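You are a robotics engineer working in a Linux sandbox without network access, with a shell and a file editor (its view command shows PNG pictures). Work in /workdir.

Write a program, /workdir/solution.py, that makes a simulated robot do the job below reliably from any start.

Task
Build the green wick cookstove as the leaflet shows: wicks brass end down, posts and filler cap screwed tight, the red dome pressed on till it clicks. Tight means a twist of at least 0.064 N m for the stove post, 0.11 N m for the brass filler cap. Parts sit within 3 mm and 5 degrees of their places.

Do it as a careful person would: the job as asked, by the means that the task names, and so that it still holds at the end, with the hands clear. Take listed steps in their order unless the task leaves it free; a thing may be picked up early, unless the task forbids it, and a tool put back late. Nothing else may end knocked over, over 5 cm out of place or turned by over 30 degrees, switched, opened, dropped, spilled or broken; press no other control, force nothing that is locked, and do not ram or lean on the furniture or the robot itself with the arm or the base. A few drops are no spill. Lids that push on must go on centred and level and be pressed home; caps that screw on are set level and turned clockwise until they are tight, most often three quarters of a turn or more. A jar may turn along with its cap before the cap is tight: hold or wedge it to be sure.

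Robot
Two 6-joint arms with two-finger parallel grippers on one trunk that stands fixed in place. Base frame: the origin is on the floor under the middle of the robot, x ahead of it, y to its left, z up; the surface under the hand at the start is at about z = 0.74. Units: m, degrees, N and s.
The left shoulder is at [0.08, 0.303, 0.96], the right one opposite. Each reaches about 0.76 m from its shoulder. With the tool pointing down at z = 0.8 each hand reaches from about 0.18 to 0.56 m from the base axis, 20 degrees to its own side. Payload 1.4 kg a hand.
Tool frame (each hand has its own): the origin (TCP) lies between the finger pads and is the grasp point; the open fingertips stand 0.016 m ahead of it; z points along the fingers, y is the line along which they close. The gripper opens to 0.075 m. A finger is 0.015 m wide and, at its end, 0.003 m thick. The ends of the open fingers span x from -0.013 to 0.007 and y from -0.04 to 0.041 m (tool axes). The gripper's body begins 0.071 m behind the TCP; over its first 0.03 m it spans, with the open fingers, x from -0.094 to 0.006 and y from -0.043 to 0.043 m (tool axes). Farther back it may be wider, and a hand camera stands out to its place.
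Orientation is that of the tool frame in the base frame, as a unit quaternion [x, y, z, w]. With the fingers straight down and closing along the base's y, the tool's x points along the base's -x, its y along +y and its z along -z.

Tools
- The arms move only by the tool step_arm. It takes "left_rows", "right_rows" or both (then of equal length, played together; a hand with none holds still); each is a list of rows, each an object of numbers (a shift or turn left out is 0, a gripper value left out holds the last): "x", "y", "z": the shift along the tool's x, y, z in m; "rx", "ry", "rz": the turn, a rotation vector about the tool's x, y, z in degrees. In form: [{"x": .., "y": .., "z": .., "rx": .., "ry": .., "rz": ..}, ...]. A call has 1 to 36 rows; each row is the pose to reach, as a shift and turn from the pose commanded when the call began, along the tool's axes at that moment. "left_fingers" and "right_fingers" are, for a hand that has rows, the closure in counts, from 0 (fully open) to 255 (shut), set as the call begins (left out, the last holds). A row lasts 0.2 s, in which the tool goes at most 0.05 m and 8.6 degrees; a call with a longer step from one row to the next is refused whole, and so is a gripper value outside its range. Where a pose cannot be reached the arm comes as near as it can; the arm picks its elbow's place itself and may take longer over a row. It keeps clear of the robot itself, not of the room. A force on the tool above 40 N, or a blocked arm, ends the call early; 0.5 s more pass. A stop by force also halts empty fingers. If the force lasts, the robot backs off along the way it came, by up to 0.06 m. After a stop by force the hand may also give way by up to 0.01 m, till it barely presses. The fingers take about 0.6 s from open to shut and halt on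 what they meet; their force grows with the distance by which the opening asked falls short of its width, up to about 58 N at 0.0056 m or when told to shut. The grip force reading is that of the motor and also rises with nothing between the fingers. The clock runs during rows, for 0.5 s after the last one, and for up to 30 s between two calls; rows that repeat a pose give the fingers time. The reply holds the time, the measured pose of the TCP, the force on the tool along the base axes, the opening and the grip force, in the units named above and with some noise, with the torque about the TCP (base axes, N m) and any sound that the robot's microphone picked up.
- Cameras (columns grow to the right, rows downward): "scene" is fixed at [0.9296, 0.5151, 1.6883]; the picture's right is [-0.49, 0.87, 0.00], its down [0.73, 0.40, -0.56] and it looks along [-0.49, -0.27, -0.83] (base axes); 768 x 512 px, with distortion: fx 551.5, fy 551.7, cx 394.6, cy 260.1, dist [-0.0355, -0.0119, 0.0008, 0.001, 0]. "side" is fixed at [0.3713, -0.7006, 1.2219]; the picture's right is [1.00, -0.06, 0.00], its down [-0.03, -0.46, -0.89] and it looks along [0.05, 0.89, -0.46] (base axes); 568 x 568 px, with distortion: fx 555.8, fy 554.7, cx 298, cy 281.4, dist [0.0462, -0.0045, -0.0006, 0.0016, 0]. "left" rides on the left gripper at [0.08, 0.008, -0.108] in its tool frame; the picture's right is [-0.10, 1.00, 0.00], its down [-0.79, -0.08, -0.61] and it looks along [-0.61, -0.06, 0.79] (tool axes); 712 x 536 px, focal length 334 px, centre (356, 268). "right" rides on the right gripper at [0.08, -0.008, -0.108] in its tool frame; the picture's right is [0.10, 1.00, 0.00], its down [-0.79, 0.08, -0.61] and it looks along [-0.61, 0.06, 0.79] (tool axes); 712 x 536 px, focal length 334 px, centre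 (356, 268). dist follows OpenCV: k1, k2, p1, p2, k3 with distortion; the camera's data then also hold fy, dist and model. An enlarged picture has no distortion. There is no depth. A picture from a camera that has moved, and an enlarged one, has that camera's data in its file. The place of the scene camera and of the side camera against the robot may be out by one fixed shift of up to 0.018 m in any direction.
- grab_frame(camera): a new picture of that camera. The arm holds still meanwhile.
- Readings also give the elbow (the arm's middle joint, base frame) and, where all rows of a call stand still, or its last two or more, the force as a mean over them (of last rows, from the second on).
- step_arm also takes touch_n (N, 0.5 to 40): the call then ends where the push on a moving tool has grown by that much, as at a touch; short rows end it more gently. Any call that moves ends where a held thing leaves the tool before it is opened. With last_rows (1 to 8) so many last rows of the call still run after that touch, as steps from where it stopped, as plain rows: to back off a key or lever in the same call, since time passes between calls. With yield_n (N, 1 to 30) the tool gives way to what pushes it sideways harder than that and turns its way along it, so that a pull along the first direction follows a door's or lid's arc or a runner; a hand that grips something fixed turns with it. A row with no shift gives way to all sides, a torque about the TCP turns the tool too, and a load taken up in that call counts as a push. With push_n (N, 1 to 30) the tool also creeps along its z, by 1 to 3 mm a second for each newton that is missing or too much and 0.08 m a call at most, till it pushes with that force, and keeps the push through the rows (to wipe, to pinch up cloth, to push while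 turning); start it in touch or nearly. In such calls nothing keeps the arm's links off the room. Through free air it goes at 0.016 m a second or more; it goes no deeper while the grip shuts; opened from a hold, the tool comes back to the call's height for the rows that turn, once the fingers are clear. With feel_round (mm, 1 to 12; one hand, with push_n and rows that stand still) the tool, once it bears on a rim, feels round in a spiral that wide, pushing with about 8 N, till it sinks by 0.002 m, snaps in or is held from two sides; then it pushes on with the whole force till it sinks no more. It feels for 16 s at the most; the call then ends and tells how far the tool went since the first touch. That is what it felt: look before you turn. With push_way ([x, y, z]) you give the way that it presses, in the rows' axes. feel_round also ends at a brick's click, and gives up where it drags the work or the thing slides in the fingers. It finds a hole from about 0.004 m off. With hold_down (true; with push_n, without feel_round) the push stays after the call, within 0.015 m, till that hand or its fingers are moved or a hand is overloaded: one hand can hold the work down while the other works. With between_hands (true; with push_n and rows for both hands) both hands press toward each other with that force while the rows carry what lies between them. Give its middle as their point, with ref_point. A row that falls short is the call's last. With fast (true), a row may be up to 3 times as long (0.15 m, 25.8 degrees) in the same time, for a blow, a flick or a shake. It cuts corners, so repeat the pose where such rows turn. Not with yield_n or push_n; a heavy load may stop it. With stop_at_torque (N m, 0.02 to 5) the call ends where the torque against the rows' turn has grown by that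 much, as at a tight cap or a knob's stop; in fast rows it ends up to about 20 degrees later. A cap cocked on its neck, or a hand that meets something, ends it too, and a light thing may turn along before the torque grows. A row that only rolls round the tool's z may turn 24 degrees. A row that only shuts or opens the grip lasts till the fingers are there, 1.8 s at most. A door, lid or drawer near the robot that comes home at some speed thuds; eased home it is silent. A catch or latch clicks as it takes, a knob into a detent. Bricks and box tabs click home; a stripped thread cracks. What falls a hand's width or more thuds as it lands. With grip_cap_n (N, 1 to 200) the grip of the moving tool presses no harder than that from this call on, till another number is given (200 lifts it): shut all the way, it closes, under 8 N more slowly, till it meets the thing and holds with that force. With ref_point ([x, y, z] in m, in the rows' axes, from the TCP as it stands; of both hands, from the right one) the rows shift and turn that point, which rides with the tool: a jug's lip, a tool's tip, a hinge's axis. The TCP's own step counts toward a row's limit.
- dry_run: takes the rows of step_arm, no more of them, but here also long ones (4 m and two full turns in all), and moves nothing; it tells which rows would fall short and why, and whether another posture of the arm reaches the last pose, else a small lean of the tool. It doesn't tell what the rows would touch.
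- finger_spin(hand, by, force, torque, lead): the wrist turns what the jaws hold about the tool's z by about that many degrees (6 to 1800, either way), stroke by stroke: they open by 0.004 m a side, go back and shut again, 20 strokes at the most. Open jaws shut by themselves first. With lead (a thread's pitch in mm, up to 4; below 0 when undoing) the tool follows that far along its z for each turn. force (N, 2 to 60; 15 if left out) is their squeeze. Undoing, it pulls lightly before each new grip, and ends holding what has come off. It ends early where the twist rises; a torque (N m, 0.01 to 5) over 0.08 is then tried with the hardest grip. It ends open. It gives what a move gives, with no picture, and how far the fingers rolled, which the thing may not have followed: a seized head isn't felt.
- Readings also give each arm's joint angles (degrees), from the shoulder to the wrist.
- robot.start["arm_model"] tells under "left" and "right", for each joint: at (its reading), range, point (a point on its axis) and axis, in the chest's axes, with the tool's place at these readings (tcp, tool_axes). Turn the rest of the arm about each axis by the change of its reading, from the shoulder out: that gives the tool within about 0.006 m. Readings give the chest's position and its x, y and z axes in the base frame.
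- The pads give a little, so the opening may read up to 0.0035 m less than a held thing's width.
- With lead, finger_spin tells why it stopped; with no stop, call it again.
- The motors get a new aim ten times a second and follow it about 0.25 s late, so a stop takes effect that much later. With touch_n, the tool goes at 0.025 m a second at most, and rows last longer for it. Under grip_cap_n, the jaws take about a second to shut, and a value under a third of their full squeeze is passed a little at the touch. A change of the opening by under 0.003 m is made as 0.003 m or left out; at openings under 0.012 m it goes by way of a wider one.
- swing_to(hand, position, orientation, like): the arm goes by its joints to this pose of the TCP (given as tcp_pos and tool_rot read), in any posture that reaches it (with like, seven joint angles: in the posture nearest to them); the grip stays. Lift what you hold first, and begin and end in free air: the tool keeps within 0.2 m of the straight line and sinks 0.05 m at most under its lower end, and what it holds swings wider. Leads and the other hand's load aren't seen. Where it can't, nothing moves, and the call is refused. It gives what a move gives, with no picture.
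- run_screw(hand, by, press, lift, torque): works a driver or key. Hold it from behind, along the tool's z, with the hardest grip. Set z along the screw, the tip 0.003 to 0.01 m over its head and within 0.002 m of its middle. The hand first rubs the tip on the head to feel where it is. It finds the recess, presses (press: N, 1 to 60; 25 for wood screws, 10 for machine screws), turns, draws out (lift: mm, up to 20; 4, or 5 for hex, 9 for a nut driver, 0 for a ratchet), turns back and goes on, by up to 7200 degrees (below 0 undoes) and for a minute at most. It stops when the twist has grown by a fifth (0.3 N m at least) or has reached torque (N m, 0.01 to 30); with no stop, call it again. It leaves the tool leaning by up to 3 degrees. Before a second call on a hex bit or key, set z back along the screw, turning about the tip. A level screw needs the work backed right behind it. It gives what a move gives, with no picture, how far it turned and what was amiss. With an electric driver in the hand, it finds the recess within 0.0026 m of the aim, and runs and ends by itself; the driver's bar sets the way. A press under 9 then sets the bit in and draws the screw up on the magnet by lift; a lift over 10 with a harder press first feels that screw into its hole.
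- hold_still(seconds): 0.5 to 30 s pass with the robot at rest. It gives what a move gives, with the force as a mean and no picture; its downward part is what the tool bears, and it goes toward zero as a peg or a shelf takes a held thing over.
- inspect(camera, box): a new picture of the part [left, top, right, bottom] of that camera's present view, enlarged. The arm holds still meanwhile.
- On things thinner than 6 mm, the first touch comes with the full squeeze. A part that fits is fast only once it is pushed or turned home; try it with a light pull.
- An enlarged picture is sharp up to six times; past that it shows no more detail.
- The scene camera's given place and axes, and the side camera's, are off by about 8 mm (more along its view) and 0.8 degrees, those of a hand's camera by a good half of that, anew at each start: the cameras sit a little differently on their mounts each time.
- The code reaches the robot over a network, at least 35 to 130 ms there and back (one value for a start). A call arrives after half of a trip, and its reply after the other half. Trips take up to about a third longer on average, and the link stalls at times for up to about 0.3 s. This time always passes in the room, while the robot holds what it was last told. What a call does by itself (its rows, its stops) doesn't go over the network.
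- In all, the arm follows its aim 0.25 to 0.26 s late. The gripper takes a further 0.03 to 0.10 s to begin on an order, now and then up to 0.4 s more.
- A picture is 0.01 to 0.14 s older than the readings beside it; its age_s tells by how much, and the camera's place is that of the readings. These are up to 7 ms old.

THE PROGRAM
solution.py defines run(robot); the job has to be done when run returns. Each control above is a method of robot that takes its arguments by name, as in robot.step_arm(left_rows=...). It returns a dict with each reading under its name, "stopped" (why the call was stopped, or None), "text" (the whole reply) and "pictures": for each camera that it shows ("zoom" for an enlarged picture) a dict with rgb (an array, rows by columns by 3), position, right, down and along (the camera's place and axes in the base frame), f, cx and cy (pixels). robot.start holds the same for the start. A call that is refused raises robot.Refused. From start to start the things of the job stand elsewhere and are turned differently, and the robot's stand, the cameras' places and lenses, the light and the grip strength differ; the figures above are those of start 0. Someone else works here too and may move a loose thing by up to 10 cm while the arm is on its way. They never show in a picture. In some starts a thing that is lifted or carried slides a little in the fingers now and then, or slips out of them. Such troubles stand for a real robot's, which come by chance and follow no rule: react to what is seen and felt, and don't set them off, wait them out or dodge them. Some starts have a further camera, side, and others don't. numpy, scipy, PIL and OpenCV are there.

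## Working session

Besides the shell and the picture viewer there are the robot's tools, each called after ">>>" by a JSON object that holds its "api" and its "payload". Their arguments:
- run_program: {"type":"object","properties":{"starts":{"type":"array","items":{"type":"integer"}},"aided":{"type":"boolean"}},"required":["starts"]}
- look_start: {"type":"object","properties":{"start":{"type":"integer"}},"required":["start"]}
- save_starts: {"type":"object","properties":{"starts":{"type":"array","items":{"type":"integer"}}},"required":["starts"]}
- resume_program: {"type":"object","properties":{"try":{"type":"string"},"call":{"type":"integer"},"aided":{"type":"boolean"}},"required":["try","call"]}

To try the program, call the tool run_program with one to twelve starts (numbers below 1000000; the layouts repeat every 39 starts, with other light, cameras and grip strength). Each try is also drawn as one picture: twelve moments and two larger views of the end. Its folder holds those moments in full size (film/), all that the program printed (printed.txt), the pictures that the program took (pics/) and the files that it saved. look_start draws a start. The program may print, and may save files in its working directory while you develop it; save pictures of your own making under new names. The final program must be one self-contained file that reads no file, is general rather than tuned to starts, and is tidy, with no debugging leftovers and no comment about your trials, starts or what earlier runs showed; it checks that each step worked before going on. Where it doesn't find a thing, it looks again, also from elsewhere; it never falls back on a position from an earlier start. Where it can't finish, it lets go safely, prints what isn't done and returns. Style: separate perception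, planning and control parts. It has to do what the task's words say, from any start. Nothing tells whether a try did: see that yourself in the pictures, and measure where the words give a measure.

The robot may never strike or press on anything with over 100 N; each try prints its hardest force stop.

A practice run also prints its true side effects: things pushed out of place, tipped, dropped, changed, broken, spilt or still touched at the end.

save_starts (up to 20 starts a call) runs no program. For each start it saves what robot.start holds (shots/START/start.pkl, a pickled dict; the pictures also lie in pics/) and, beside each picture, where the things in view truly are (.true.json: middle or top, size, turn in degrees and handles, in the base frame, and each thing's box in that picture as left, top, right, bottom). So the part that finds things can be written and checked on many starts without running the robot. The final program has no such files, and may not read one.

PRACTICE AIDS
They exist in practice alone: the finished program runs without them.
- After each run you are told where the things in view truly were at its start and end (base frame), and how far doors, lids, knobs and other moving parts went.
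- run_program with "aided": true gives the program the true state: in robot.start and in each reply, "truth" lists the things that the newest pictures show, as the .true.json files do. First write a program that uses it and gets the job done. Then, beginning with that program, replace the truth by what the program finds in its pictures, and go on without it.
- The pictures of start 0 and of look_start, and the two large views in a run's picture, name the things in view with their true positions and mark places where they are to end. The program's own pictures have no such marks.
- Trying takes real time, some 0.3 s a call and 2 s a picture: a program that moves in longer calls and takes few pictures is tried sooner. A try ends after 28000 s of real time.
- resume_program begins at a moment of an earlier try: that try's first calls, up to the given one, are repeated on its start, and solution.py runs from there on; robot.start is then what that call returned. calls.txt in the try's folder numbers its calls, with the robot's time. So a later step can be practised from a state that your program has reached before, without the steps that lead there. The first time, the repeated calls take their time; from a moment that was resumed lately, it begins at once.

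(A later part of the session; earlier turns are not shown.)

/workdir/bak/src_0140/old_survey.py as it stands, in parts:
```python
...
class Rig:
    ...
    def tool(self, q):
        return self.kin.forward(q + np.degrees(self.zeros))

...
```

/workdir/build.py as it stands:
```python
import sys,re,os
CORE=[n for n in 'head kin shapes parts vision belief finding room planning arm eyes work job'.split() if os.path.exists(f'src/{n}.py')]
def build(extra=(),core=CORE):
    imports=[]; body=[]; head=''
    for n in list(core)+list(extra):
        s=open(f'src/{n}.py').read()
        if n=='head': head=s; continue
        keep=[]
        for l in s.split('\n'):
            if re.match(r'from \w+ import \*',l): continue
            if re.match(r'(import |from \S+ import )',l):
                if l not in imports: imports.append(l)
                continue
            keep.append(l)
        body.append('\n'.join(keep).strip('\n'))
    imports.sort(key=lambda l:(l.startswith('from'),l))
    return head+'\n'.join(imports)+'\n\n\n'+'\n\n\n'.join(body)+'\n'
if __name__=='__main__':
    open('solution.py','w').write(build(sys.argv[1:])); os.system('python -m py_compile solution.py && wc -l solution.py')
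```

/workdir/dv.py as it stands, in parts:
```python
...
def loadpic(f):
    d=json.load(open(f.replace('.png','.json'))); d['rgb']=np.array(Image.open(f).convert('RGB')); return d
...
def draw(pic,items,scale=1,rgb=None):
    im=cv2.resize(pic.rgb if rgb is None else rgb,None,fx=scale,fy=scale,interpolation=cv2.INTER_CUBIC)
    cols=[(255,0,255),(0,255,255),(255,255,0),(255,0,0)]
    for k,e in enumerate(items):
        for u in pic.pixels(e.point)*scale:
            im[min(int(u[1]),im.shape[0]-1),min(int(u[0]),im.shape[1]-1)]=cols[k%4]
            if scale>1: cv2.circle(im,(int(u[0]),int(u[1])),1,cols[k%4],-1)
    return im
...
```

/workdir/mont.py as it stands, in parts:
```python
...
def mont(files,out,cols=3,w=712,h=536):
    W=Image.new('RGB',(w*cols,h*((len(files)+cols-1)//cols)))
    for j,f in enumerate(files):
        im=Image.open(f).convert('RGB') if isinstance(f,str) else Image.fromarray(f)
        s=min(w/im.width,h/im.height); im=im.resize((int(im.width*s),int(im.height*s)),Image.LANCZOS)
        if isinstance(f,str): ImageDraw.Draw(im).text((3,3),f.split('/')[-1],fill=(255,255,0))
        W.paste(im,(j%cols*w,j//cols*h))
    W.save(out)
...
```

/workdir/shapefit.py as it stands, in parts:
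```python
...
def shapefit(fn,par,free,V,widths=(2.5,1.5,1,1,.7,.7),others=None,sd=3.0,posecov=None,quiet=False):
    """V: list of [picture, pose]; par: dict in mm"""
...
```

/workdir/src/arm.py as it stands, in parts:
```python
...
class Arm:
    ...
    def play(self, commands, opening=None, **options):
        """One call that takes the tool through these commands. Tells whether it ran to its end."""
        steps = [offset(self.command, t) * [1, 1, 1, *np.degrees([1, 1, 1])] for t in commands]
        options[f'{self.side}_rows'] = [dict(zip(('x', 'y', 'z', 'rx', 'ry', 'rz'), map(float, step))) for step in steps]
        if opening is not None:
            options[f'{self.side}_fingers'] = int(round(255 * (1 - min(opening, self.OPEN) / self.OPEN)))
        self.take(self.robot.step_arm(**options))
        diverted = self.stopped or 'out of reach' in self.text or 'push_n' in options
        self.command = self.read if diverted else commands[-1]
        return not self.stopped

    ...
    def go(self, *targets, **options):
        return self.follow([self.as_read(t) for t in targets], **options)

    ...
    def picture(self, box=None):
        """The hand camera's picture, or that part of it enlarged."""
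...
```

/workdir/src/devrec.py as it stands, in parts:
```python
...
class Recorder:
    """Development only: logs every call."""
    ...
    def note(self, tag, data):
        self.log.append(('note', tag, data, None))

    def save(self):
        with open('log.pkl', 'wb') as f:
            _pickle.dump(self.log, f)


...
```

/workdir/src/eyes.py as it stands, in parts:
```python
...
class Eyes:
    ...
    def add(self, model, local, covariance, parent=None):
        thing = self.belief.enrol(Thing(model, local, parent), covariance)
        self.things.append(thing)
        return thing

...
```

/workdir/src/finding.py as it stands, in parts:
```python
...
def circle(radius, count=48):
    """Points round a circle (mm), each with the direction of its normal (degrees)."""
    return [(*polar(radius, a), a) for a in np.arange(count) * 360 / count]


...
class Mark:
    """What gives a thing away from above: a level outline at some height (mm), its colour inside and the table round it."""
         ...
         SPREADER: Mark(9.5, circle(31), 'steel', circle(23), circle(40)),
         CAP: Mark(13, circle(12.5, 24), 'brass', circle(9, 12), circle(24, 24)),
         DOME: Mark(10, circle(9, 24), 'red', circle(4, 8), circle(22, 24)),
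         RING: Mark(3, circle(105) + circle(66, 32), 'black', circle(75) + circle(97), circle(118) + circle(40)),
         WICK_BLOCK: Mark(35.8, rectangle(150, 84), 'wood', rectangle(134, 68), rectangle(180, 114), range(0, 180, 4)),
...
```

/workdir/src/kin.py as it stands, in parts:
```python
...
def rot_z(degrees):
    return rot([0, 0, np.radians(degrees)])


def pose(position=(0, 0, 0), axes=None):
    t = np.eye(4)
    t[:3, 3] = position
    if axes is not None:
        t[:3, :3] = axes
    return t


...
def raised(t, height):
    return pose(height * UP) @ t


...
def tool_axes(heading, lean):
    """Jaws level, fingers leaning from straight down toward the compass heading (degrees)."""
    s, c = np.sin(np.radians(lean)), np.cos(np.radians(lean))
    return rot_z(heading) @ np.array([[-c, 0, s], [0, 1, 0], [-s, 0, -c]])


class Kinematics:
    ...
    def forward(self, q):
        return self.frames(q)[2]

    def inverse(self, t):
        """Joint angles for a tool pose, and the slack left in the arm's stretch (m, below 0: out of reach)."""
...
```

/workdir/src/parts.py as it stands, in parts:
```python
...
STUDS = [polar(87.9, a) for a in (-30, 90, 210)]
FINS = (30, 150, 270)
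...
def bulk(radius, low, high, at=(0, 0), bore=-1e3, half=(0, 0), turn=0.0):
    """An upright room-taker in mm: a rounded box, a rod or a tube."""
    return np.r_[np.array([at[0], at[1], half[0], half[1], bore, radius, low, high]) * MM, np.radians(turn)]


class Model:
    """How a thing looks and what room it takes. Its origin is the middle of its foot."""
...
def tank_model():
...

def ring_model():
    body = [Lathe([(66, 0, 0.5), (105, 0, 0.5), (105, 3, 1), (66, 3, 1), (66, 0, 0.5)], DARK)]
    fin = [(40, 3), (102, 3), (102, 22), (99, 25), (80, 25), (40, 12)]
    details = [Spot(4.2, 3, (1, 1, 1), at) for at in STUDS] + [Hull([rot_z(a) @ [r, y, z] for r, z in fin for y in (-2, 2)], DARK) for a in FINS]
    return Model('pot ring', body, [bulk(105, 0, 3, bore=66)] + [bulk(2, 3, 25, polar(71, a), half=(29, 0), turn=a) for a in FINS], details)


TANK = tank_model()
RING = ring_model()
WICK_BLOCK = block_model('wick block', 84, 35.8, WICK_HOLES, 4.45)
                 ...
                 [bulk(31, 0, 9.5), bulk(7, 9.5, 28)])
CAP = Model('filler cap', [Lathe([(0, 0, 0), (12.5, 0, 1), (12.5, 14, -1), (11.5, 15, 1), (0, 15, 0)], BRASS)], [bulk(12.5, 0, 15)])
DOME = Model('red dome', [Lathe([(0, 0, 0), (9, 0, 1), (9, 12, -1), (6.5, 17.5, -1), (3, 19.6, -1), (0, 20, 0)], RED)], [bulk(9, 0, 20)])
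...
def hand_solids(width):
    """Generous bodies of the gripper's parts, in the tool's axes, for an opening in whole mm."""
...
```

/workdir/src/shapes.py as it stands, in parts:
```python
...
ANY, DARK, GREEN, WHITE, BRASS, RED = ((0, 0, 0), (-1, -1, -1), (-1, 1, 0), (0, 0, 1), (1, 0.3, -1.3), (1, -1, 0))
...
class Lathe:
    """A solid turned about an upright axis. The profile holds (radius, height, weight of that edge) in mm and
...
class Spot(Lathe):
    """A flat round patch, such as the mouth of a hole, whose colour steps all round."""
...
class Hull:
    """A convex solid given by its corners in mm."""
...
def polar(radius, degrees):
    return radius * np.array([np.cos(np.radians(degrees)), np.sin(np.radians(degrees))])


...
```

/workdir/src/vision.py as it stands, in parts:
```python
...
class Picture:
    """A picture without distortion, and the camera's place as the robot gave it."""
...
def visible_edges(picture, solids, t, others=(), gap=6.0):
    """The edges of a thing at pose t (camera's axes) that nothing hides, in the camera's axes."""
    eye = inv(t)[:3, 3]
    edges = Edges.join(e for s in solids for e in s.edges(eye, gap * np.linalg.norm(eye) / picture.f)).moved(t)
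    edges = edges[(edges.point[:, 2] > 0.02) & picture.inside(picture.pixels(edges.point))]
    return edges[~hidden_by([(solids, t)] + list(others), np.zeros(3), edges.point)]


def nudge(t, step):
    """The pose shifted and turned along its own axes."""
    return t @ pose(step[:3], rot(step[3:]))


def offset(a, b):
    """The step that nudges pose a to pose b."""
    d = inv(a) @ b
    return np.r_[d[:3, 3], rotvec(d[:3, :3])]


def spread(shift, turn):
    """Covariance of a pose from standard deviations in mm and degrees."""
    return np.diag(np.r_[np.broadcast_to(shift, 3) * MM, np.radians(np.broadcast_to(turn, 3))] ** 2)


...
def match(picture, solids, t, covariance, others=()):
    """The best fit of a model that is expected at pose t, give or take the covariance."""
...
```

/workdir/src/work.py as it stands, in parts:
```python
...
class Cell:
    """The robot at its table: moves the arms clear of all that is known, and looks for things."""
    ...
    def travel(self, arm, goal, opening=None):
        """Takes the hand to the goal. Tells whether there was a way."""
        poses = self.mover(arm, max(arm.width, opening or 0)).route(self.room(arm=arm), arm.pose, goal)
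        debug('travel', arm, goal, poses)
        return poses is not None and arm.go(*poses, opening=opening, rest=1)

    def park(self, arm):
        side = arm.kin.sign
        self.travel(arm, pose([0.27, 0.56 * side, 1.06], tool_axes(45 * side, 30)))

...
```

View /workdir/v/a.png

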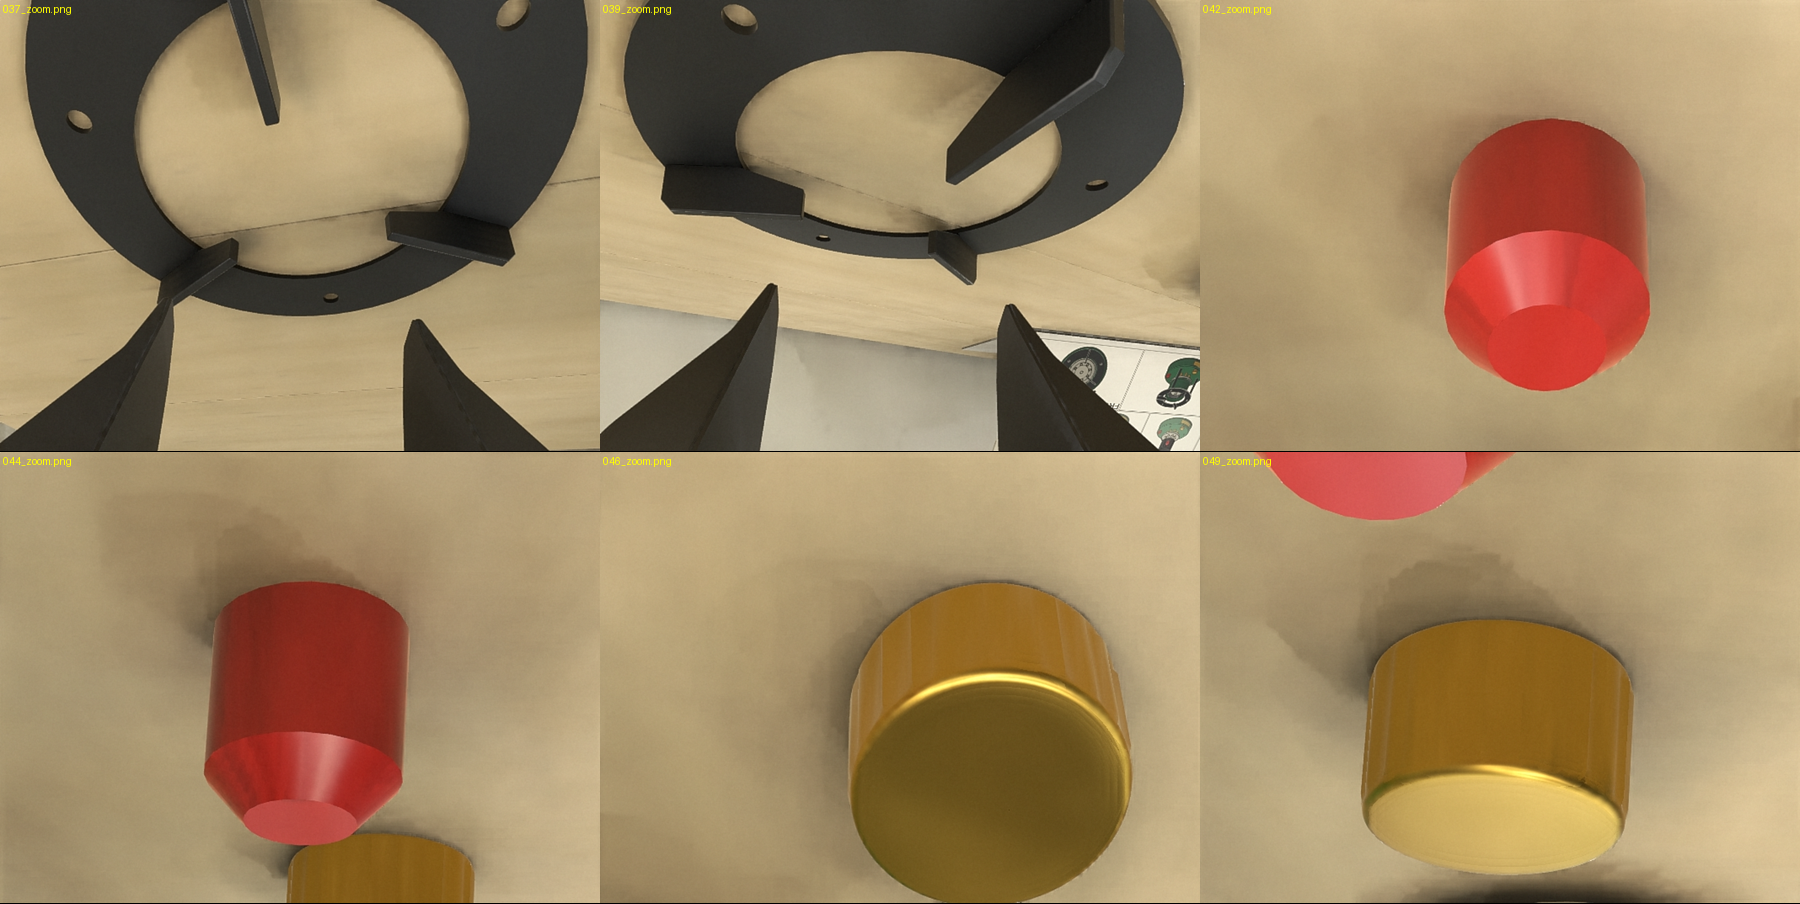

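```bash
cd /workdir; cat > t19.py <<'EOF'
from shapefit import *
from parts import *
from belief import *
class P:
    def __init__(s,d): s.__dict__.update(d)
log=pickle.load(open('runs/008_start0/log.pkl','rb'))
obs=[r for n,k,r,p in log if n=='note' and k=='observe'][-8:]
files=['runs/008_start0/pics/%03d_zoom.png'%i for i in (37,39,42,44,46,49,51,54)]
H=hand_solids(75)
pics=[Picture(loadpic(f)) for f in files]
def ring(p):
    p=P(p); s=[Lathe([(p.ri,0,.5),(p.r,0,.5),(p.r,p.t,1),(p.ri,p.t,1),(p.ri,0,.5)],DARK)]+[Spot(p.hole,p.t,(1,1,1),polar(p.hr,a)) for a in(-30,90,210)]
    fin=[(p.f0,p.t),(p.f1,p.t),(p.f1,p.z1),(p.f2,p.h),(p.f3,p.h),(p.f0,p.z0)]
    return s+[Hull([rot_z(a)@[r,y,z] for r,z in fin for y in(-p.w,p.w)],DARK,crease=.3) for a in FINS]
def dome(p):
    p=P(p); return [Lathe([(0,0,0),(p.r,0,1),(p.r,p.h,1),(p.r2,p.h2,1),(0,p.h2,0)],RED)]
def cap(p):
    p=P(p); return [Lathe([(0,0,0),(p.r,0,1),(p.r,p.h,-1),(p.r2,p.h2,-1),(0,p.h2,0)],BRASS)]
ims=[]
for fn,par,ks,cov in((ring,dict(ri=63,r=105,t=3,hole=4.2,hr=87.9,f0=40,f1=102,z1=22,f2=99,f3=80,z0=12,w=2,h=25),(0,1),spread([8,8,1],[.3,.3,3])),
                 (dome,dict(r=9.5,h=16,r2=5.5,h2=22),(2,3),spread([10,10,.7],[.3,.3,.1])),(cap,dict(r=13,h=14,r2=12,h2=15.5),(4,5),spread([10,10,.7],[.3,.3,.1]))):
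    V=[]
    for k in ks:
        o=obs[k]; oth=[(H,o['screens'][0])]
        f=match(pics[k],fn(par),o['expect'],cov,oth); V.append([pics[k],f.pose,oth]); print(f.score,offset(o['expect'],f.pose)*1e3)
    for it in range(2):
        for v,k in zip(V,ks):
            d=offset(obs[k]['expect'],v[1]); d[2:5]=0; v[1]=nudge(obs[k]['expect'],d)
        par=shapefit(fn,par,list(par),V,widths=(7,5,4,3,2,1.5,1,.7,.7),posecov=cov)
    for v,k in zip(V,ks):
        print((obs[k]['camera']@v[1])[:3,3]*1e3); ims.append(draw(v[0],[visible_edges(v[0],fn(par),v[1],v[2],gap=4)],2))
mont(ims,'v/a.png',3,600,452)
EOF
python t19.py
```

```text
0.31068356282279225 [ -0.6317   3.9277   1.9358  11.2956 -15.1498  17.4965]
0.4138623115056682 [ 3.4501  0.9073 -1.9297 -4.5838  4.6099  0.3217]
score 0.548 {'ri': (66.62, 0.32), 'r': (103.63, 0.5), 't': (2.27, 0.06), 'hole': (3.86, 0.06), 'hr': (86.96, 0.42), 'f0': (39.76, 0.2), 'f1': (101.43, 0.49), 'z1': (19.09, 0.25), 'f2': (96.64, 0.48), 'f3': (78.2, 0.79), 'z0': (22.52, 0.17), 'w': (2.06, 0.03), 'h': (24.2, 0.13)}
score 0.63 {'ri': (66.71, 0.31), 'r': (103.35, 0.49), 't': (2.5, 0.06), 'hole': (4.0, 0.06), 'hr': (86.52, 0.41), 'f0': (39.61, 0.2), 'f1': (101.13, 0.48), 'z1': (19.15, 0.26), 'f2': (96.95, 0.51), 'f3': (78.2, 3.0), 'z0': (24.03, 0.14), 'w': (2.17, 0.03), 'h': (23.93, 0.14)}
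[ 629.5063 -188.161   740.0177]
[ 629.2655 -189.5117  740.2119]
0.306127263170041 [ 1.4038  5.4143  0.2283  8.8562  0.8021 -0.0041]
0.31888003124220815 [  1.5936   8.1062  -0.7314 -17.7974  14.7511   0.0049]
score 0.825 {'r': (10.48, 0.03), 'h': (16.04, 0.05), 'r2': (6.0, 0.02), 'h2': (21.11, 0.05)}
score 0.825 {'r': (10.48, 0.03), 'h': (16.04, 0.05), 'r2': (6.0, 0.02), 'h2': (21.11, 0.05)}
[306.9612  35.3776 739.2081]
[305.9664  37.253  740.0809]
0.12624880505291045 [ -0.5338   8.8452   5.1051  -2.0316 -10.4817   0.0425]
0.6932669319507414 [ 0.8565  2.8605  5.4967 -5.3431  6.4994 -0.0041]
score 0.382 {'r': (13.65, 0.06), 'h': (15.52, 0.1), 'r2': (12.0, 3.0), 'h2': (15.5, 3.0)}
score 0.607 {'r': (13.89, 0.06), 'h': (15.57, 0.09), 'r2': (12.0, 3.0), 'h2': (15.5, 3.0)}
[311.4105 103.8434 739.5546]
[312.641  105.042  740.8533]
```

View /workdir/v/a.png

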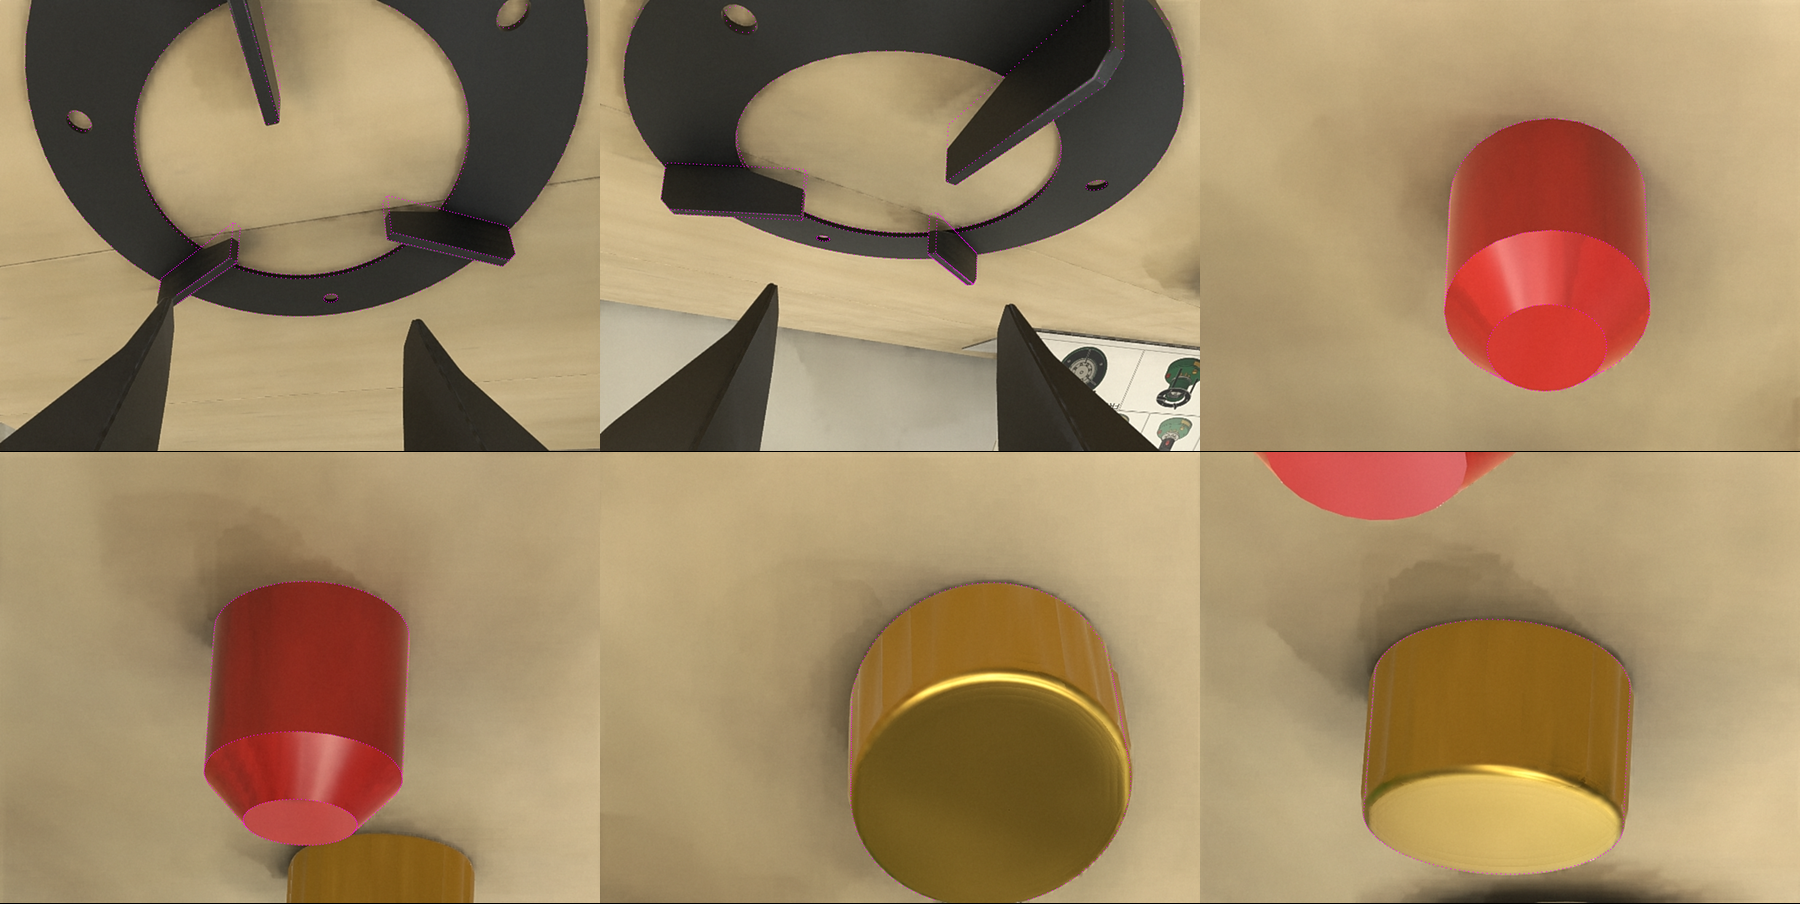

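```bash
cd /workdir; python - <<'EOF'
import re
s=open('t19.py').read()
s=s.replace("[Spot(p.hole,p.t,(1,1,1),polar(p.hr,a)) for a in(-30,90,210)]","[Lathe([(p.hole,0,0),(p.hole+3,0,0),(p.hole+3,p.t,0),(p.hole,p.t,-1),(p.hole,0,0)],DARK,polar(88,a),0,False) for a in(-30,90,210)]")
s=s.replace("fin=[(p.f0,p.t),(p.f1,p.t),(p.f1,p.z1),(p.f2,p.h),(p.f3,p.h),(p.f0,p.z0)]","fin=[(p.f3,p.t),(p.f1,p.t),(p.f1,p.z1),(p.f2,p.h),(p.f0,p.h),(p.f0,p.z0)]")
s=s.replace("dict(ri=63,r=105,t=3,hole=4.2,hr=87.9,f0=40,f1=102,z1=22,f2=99,f3=80,z0=12,w=2,h=25),(0,1),spread([8,8,1],[.3,.3,3])","dict(ri=67.5,r=105,t=2.5,hole=4,f0=40,f1=103,z1=19.5,f2=98.5,f3=68,z0=12,w=2.2,h=24.3),(0,1),spread([8,8,4],[.5,.5,3])")
s=s.replace("dict(r=13,h=14,r2=12,h2=15.5)","dict(r=14,h=14.5,r2=12.8,h2=16)")
s=s.replace("d[2:5]=0;","d[2:5]*=fn is ring;")
open('t19.py','w').write(s)
EOF
python t19.py; python - <<'EOF'
import json
seen=set()
for c in ('scene','side','left','right'):
    d=json.load(open(f'/workdir/shots/0/pics/000_{c}.true.json')); d=d if isinstance(d,list) else d['things']
    for t in d:
        if t['name'] not in seen: seen.add(t['name']); print({k:v for k,v in t.items() if k!='box'})
EOF
```

```text
0.7277435212525825 [ 2.9286  0.8463 -2.0417 -9.4169  2.906   2.5049]
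0.7285128012275073 [ 3.1544  0.9143 -1.2256 -5.4637  2.05   -0.1099]
score 0.749 {'ri': (67.87, 0.06), 'r': (104.92, 0.09), 't': (2.71, 0.06), 'hole': (4.61, 0.06), 'f0': (40.3, 0.08), 'f1': (102.53, 0.11), 'z1': (19.5, 0.29), 'f2': (98.47, 0.21), 'f3': (71.09, 0.41), 'z0': (12.23, 0.11), 'w': (2.34, 0.02), 'h': (24.29, 0.07)}
score 0.751 {'ri': (67.85, 0.06), 'r': (104.89, 0.09), 't': (2.71, 0.06), 'hole': (4.63, 0.07), 'f0': (40.3, 0.08), 'f1': (102.49, 0.11), 'z1': (19.51, 0.29), 'f2': (98.41, 0.21), 'f3': (71.16, 0.42), 'z0': (12.22, 0.11), 'w': (2.34, 0.02), 'h': (24.29, 0.07)}
[ 631.5991 -188.4909  737.5914]
[ 631.5903 -188.2337  738.565 ]
0.306127263170041 [ 1.4038  5.4143  0.2283  8.8562  0.8021 -0.0041]
0.31888003124220815 [  1.5936   8.1062  -0.7314 -17.7974  14.7511   0.0049]
score 0.825 {'r': (10.48, 0.03), 'h': (16.04, 0.05), 'r2': (6.0, 0.02), 'h2': (21.11, 0.05)}
score 0.825 {'r': (10.48, 0.03), 'h': (16.04, 0.05), 'r2': (6.0, 0.02), 'h2': (21.11, 0.05)}
[306.9612  35.3776 739.2081]
[305.9664  37.253  740.0809]
0.7189244683037758 [  1.317   10.5102   1.2368   7.8799 -16.933    0.0104]
0.6378498104504204 [ 2.7266 11.0824  1.3555 -5.6949  8.7296 -0.0537]
score 0.644 {'r': (14.13, 0.04), 'h': (14.38, 0.08), 'r2': (13.32, 0.08), 'h2': (15.68, 0.09)}
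score 0.651 {'r': (14.13, 0.04), 'h': (14.1, 0.09), 'r2': (13.4, 0.08), 'h2': (15.49, 0.09)}
[311.1942 103.9083 740.4464]
[312.4276 104.1095 741.5811]
{'name': 'green stove tank', 'centre': [0.509, 0.112, 0.792], 'size': [0.228, 0.228, 0.104], 'yaw': -79.0, 'tilt': 0, 'foot_top_z': [0.74, 0.844]}
{'name': 'stove wick', 'centre': [0.33, 0.43, 0.783], 'size': [0.008, 0.008, 0.07], 'yaw': -95.0, 'tilt': 0, 'foot_top_z': [0.748, 0.818]}
{'name': 'inner burner sleeve', 'centre': [0.35, 0.645, 0.772], 'size': [0.058, 0.058, 0.065], 'yaw': -65.0, 'tilt': 0, 'foot_top_z': [0.74, 0.805]}
{'name': 'outer burner sleeve', 'centre': [0.496, 0.637, 0.78], 'size': [0.093, 0.093, 0.08], 'yaw': 54.0, 'tilt': 0, 'foot_top_z': [0.74, 0.82]}
{'name': 'green heat shield', 'centre': [0.583, 0.427, 0.787], 'size': [0.12, 0.12, 0.095], 'yaw': -147.0, 'tilt': 0, 'foot_top_z': [0.74, 0.835]}
{'name': 'flame spreader', 'centre': [0.315, 0.193, 0.754], 'size': [0.062, 0.062, 0.028], 'yaw': -15.0, 'tilt': 0, 'foot_top_z': [0.74, 0.768]}
{'name': 'black pot ring', 'centre': [0.633, -0.182, 0.752], 'size': [0.21, 0.208, 0.025], 'yaw': -89.0, 'tilt': 0, 'foot_top_z': [0.74, 0.765]}
{'name': 'stove post', 'centre': [0.316, -0.103, 0.826], 'size': [0.014, 0.014, 0.156], 'yaw': -85.0, 'tilt': 0, 'foot_top_z': [0.748, 0.904]}
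```

View /workdir/v/a.png

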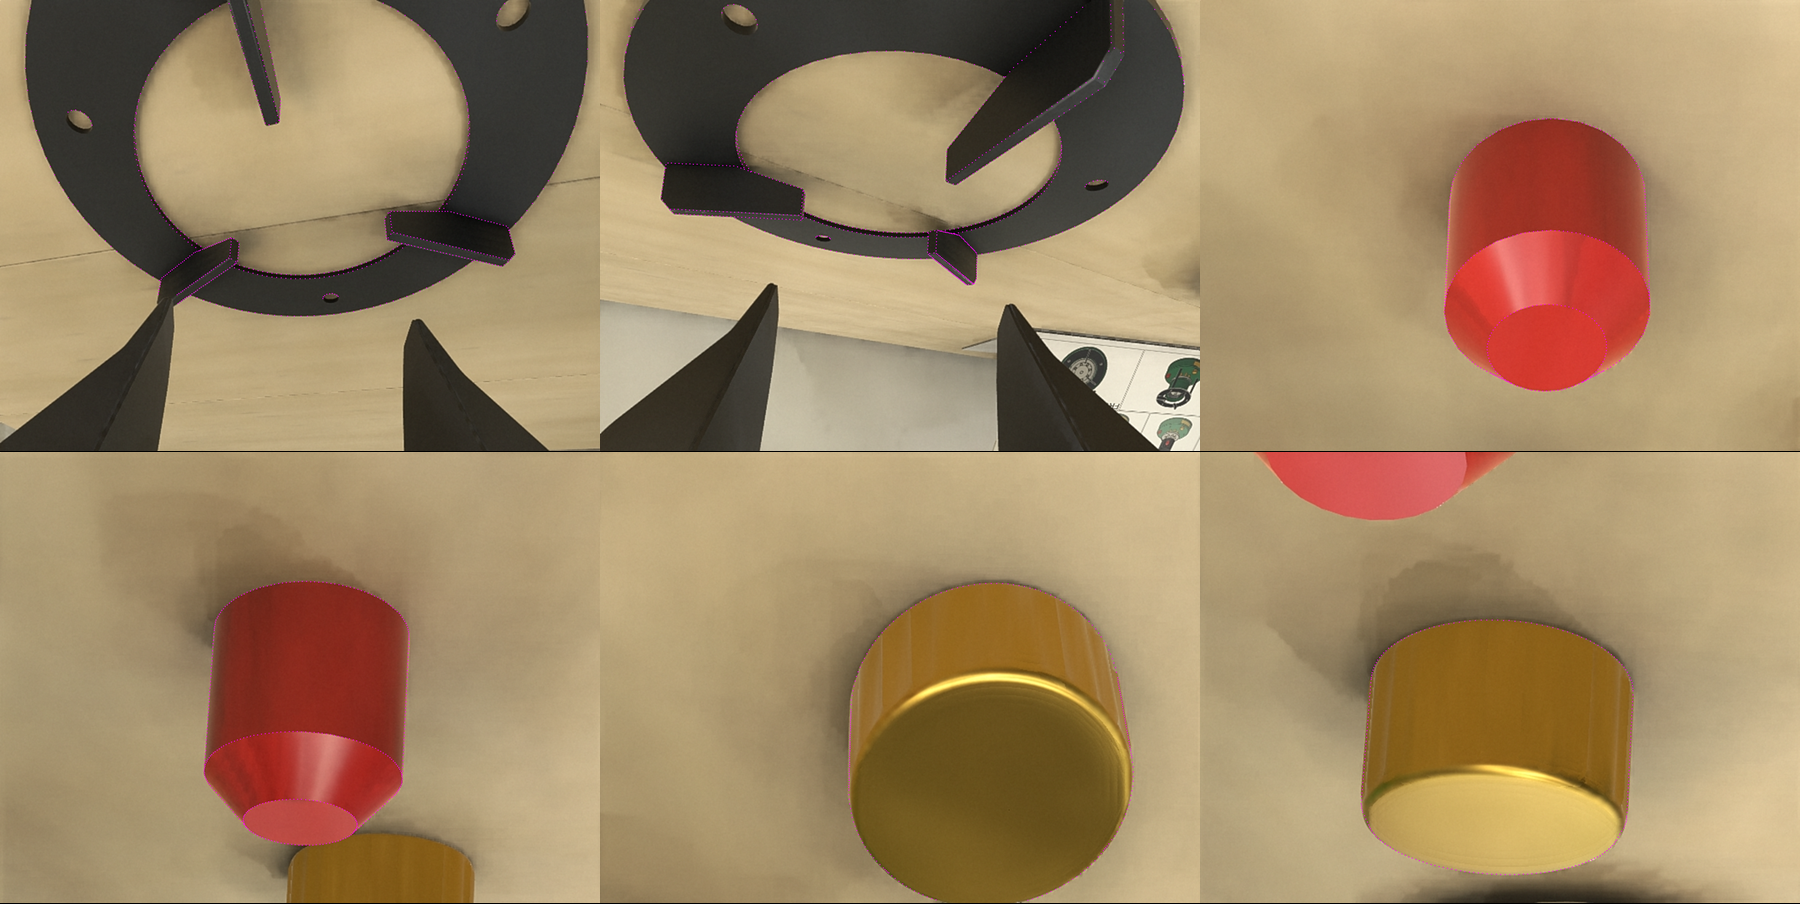

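```bash
cd /workdir; python - <<'EOF'
s=open('src/parts.py').read()
a=s.index('def ring_model'); b=s.index('TANK = tank_model()')
s=s[:a]+'''def ring_model():
    body = [Lathe([(67.9, 0, 0.5), (105, 0, 0.5), (105, 2.7, 1), (67.9, 2.7, 1), (67.9, 0, 0.5)], DARK)]
    fin = [(71, 2.7), (102.5, 2.7), (102.5, 19.5), (98.4, 24.3), (40.3, 24.3), (40.3, 12.2)]
    details = [Lathe([(4.6, 0, 0), (8, 0, 0), (8, 2.7, 0), (4.6, 2.7, -1), (4.6, 0, 0)], DARK, at, 0, False) for at in STUDS]
    details += [Hull([rot_z(a) @ [r, y, z] for r, z in fin for y in (-2.3, 2.3)], DARK) for a in FINS]
    return Model('pot ring', body, [bulk(105, 0, 2.7, bore=68)] + [bulk(2.3, 3, 24.3, polar(71.4, a), half=(29, 0), turn=a) for a in FINS], details)


'''+s[b:]
a=s.index("CAP = Model"); b=s.index("STOCK = ")
s=s[:a]+'''CAP = Model('filler cap', [Lathe([(0, 0, 0), (14.1, 0, 1), (14.1, 14.2, -1), (13.3, 15.6, -1), (0, 15.6, 0)], BRASS)], [bulk(14.1, 0, 15.6)])
DOME = Model('red dome', [Lathe([(0, 0, 0), (10.5, 0, 1), (10.5, 16, 0.7), (6, 21.1, 0.7), (0, 21.1, 0)], RED)], [bulk(10.5, 0, 21.1)])
'''+s[b:]
open('src/parts.py','w').write(s)
s=open('src/finding.py').read()
s=s.replace("CAP: Mark(13, circle(12.5, 24), 'brass', circle(9, 12), circle(24, 24))","CAP: Mark(13, circle(14.1, 24), 'brass', circle(10, 12), circle(26, 24))")
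s=s.replace("DOME: Mark(10, circle(9, 24), 'red', circle(4, 8), circle(22, 24))","DOME: Mark(13, circle(10.5, 24), 'red', circle(5, 8), circle(24, 24))")
s=s.replace("circle(105) + circle(66, 32)","circle(105) + circle(68, 32)")
open('src/finding.py','w').write(s)
EOF
cat > src/exp5.py <<'EOF'
def run(robot):
    robot = Recorder(robot)
    try:
        cell = Cell(robot)
        L, R = cell.arms
        cell.park(R)
        rec = []
        for tgt in (pose([.50, .15, .95], tool_axes(-20, 28)),):
            L.go(raised(L.pose, 0.02), tgt, rest=2)
            q0 = L.kin.inverse(tgt)[0]
            sc = np.array([.05, .06, .08, .15, .2, .25])
            seq = list(range(1, 7)) + list(range(5, -9, -1)) + [-6, -4, -2, 0, 2, 4, 6, 6.3, 6.6, 6.9, 7.2]
            for k in seq:
                q = q0 + k * sc
                L.play([L.kin.forward(q)]); a = L.tool.q.copy()
                if k % 2 == 0: L.picture([300, 200, 400, 275])
                rec.append((k, q, a, L.tool.q.copy(), L.force, L.torque))
                print(k, (q - L.tool.q), (L.tool.q - q0), (a - L.tool.q), L.force)
        robot.note('rec', rec)
    except Exception:
        _tb.print_exc(file=__import__('sys').stdout)
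    finally:
        robot.save()
EOF
python build.py devrec exp5
```

```text
1319 solution.py
```

>>> {"api": "run_program", "payload": {"starts": [0], "aided": true}}

```text
start 0: the program ran to its end; ended at 5 s after 3 calls; force stops 0; side effects: none; picture: runs/009_start0/film.png
truly, at the start (base frame, m): green stove tank middle [0.509, 0.112, 0.792], turned -79.0 degrees; stove wick middle [0.33, 0.43, 0.783], turned -95.0 degrees; stove wick middle [0.327, 0.395, 0.783], turned -95.0 degrees; stove wick middle [0.324, 0.359, 0.783], turned -95.0 degrees; stove wick middle [0.32, 0.323, 0.783], turned -95.0 degrees; stove wick middle [0.37, 0.427, 0.783], turned -95.0 degrees; stove wick middle [0.367, 0.391, 0.783], turned -95.0 degrees; stove wick middle [0.364, 0.355, 0.783], turned -95.0 degrees; stove wick middle [0.36, 0.319, 0.783], turned -95.0 degrees; inner burner sleeve middle [0.35, 0.645, 0.772], turned -65.0 degrees; outer burner sleeve middle [0.496, 0.637, 0.78], turned 54.0 degrees; green heat shield middle [0.583, 0.427, 0.787], turned -147.0 degrees; flame spreader middle [0.315, 0.193, 0.754], turned -15.0 degrees; black pot ring middle [0.633, -0.182, 0.752], turned -89.0 degrees; stove post middle [0.316, -0.103, 0.826], turned -85.0 degrees; stove post middle [0.32, -0.147, 0.826], turned -85.0 degrees
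truly, at the end (base frame, m): green stove tank middle [0.509, 0.112, 0.792], turned -79.0 degrees; stove wick middle [0.33, 0.43, 0.783], turned -95.0 degrees; stove wick middle [0.327, 0.395, 0.783], turned -95.0 degrees; stove wick middle [0.324, 0.359, 0.783], turned -95.0 degrees; stove wick middle [0.32, 0.323, 0.783], turned -95.0 degrees; stove wick middle [0.37, 0.427, 0.783], turned -95.0 degrees; stove wick middle [0.367, 0.391, 0.783], turned -95.0 degrees; stove wick middle [0.364, 0.355, 0.783], turned -95.0 degrees; stove wick middle [0.36, 0.319, 0.783], turned -95.0 degrees; inner burner sleeve middle [0.35, 0.645, 0.772], turned -65.0 degrees; outer burner sleeve middle [0.496, 0.637, 0.78], turned 54.0 degrees; green heat shield middle [0.583, 0.427, 0.787], turned -147.0 degrees; flame spreader middle [0.315, 0.193, 0.754], turned -15.0 degrees; black pot ring middle [0.633, -0.182, 0.752], turned -89.0 degrees; stove post middle [0.316, -0.103, 0.826], turned -85.0 degrees; stove post middle [0.32, -0.147, 0.826], turned -85.0 degrees
Traceback (most recent call last):
  File "solution.py", line 1311, in run
    L.play([L.kin.forward(q)]); a = L.tool.q.copy()
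    ~~~~~~^^^^^^^^^^^^^^^^^^^^
  File "solution.py", line 1018, in play
    self.take(self.robot.step_arm(**options))
              ~~~~~~~~~~~~~~~~~~~^^^^^^^^^^^
  File "solution.py", line 1257, in call
    r = f(**kw)
Refused: row 1 steps farther than a row can; nothing moved
```

```bash
cd /workdir; cat > lg.py <<'EOF'
import sys,pickle,numpy as np
np.set_printoptions(precision=3,suppress=True,linewidth=200)
log=pickle.load(open(sys.argv[1]+'/log.pkl','rb')); a,b=(int(sys.argv[2]),int(sys.argv[3])) if len(sys.argv)>3 else (0,1e9)
n=0
for name,kw,r,p in log:
    if name=='note': continue
    n+=1
    if a<=n<=b:
        s='left' if 'left_rows' in kw or kw.get('hand')=='left' else 'right'
        if p: print(n,name,kw); continue
        print(n,name,s,len(kw.get(s+'_rows',[])),{k:v for k,v in kw.items() if 'rows' not in k},r['clock'],r[s+'_tcp_pos'],r[s+'_grip_width'],r[s+'_grasp_force'],r[s+'_wrist_force'],r[s+'_ft_torque'],r['stopped'] or '',[l for l in r['text'].split('\n') if not l.startswith(('left','right','chest','clock'))] or '')
EOF
python lg.py runs/009_start0
```

```text
1 step_arm right 18 {} 4.2 [0.2691, -0.5603, 1.0599] 0.0752 0.2 [-0.6, 0.4, -0.1] [-0.04, -0.01, -0.02]  
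2 step_arm left 10 {} 5.0 [0.305, 0.3376, 1.0375] 0.0752 0.0 [-0.7, 0.4, -0.8] [0.02, -0.01, -0.03]  
```

```bash
cd /workdir; python - <<'EOF'
import pickle
log=pickle.load(open('runs/009_start0/log.pkl','rb'))
r=log[1][2]; print(r['text']); print(r.keys()); print(log[1][1]['left_rows'][:3])
EOF
```

```text
clock: 5.0
left_tcp_pos: [0.305, 0.3376, 1.0375]
left_tool_rot: [0.008, 1.0, 0.004, 0.011]
left_wrist_force: [-0.7, 0.4, -0.8]
left_ft_torque: [0.02, -0.01, -0.03]
left_grip_width: 0.0752
left_grasp_force: 0.0
left_joint angles: [-7.1, 4.3, 0.0, 86.7, 87.7, 90.3, -8.0]
left_elbow: [0.1001, 0.3051, 1.2231]
left hand out of reach, approached as far as the arm can: row 1 (row 1: joint 4 at its end (1 is at the shoulder); short by 0.013 m and 1.0 degrees)
right_tcp_pos: [0.2692, -0.5601, 1.06]
right_tool_rot: [0.371, 0.893, -0.099, 0.236]
right_wrist_force: [0.7, -0.3, 0.7]
right_ft_torque: [-0.02, -0.04, 0.0]
right_grip_width: 0.0752
right_grasp_force: 0.1
right_joint angles: [-52.0, -2.0, 0.0, 90.4, 62.2, 86.7, -6.0]
right_elbow: [0.067, -0.3079, 1.224]
left joints allow a turn about the tool's z of: [110.0, -130.0]
chest position: [0.0001, -0.0001, 0.96]
chest axes: [[1.0, 0.0, 0.0], [0.0, 1.0, 0.0], [0.0, 0.0, 1.0]]
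dict_keys(['stopped', 'text', 'clock', 'left_tcp_pos', 'left_tool_rot', 'left_wrist_force', 'left_ft_torque', 'left_grip_width', 'left_grasp_force', 'left_joint angles', 'left_elbow', 'left hand out of reach, approached as far as the arm can', 'right_tcp_pos', 'right_tool_rot', 'right_wrist_force', 'right_ft_torque', 'right_grip_width', 'right_grasp_force', 'right_joint angles', 'right_elbow', "left joints allow a turn about the tool's z of", 'chest position', 'chest axes', 'truth'])
[{'x': -0.013414934011522661, 'y': -0.012565820846393572, 'z': -0.01320957625395991, 'rx': 0.36992844821614806, 'ry': -1.7839024961666985, 'rz': 1.2454810584444134}, {'x': -0.040322220257714536, 'y': -0.03831255747041201, 'z': 0.0004803436197069466, 'rx': 1.0569012373070186, 'ry': -5.482685250886909, 'rz': 3.8223520356209337}, {'x': -0.06722950650390647, 'y': -0.06405929409443045, 'z': 0.014170263493374025, 'rx': 1.7438343928585762, 'ry': -9.18147428510525, 'rz': 6.399224565383522}]
```

```bash
cd /workdir; python - <<'EOF'
s=open('src/exp5.py').read()
s=s.replace("L.go(raised(L.pose, 0.02), tgt, rest=2)","cell.travel(L, tgt)")
open('src/exp5.py','w').write(s)
s=open('src/arm.py').read()
s=s.replace("""        diverted = self.stopped or 'out of reach' in self.text or 'push_n' in options
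        self.command = self.read if diverted else commands[-1]
        return not self.stopped""","""        whole = not self.stopped and 'out of reach' not in self.text
        self.command = commands[-1] if whole and 'push_n' not in options else self.read
        return whole""")
open('src/arm.py','w').write(s)
s=open('lg.py').read()
s=s.replace("if not l.startswith(('left','right','chest','clock'))","if not l.startswith(('left_','right_','chest','clock','left joints','right joints'))")
open('lg.py','w').write(s)
EOF
python build.py devrec exp5
```

```text
1319 solution.py
```

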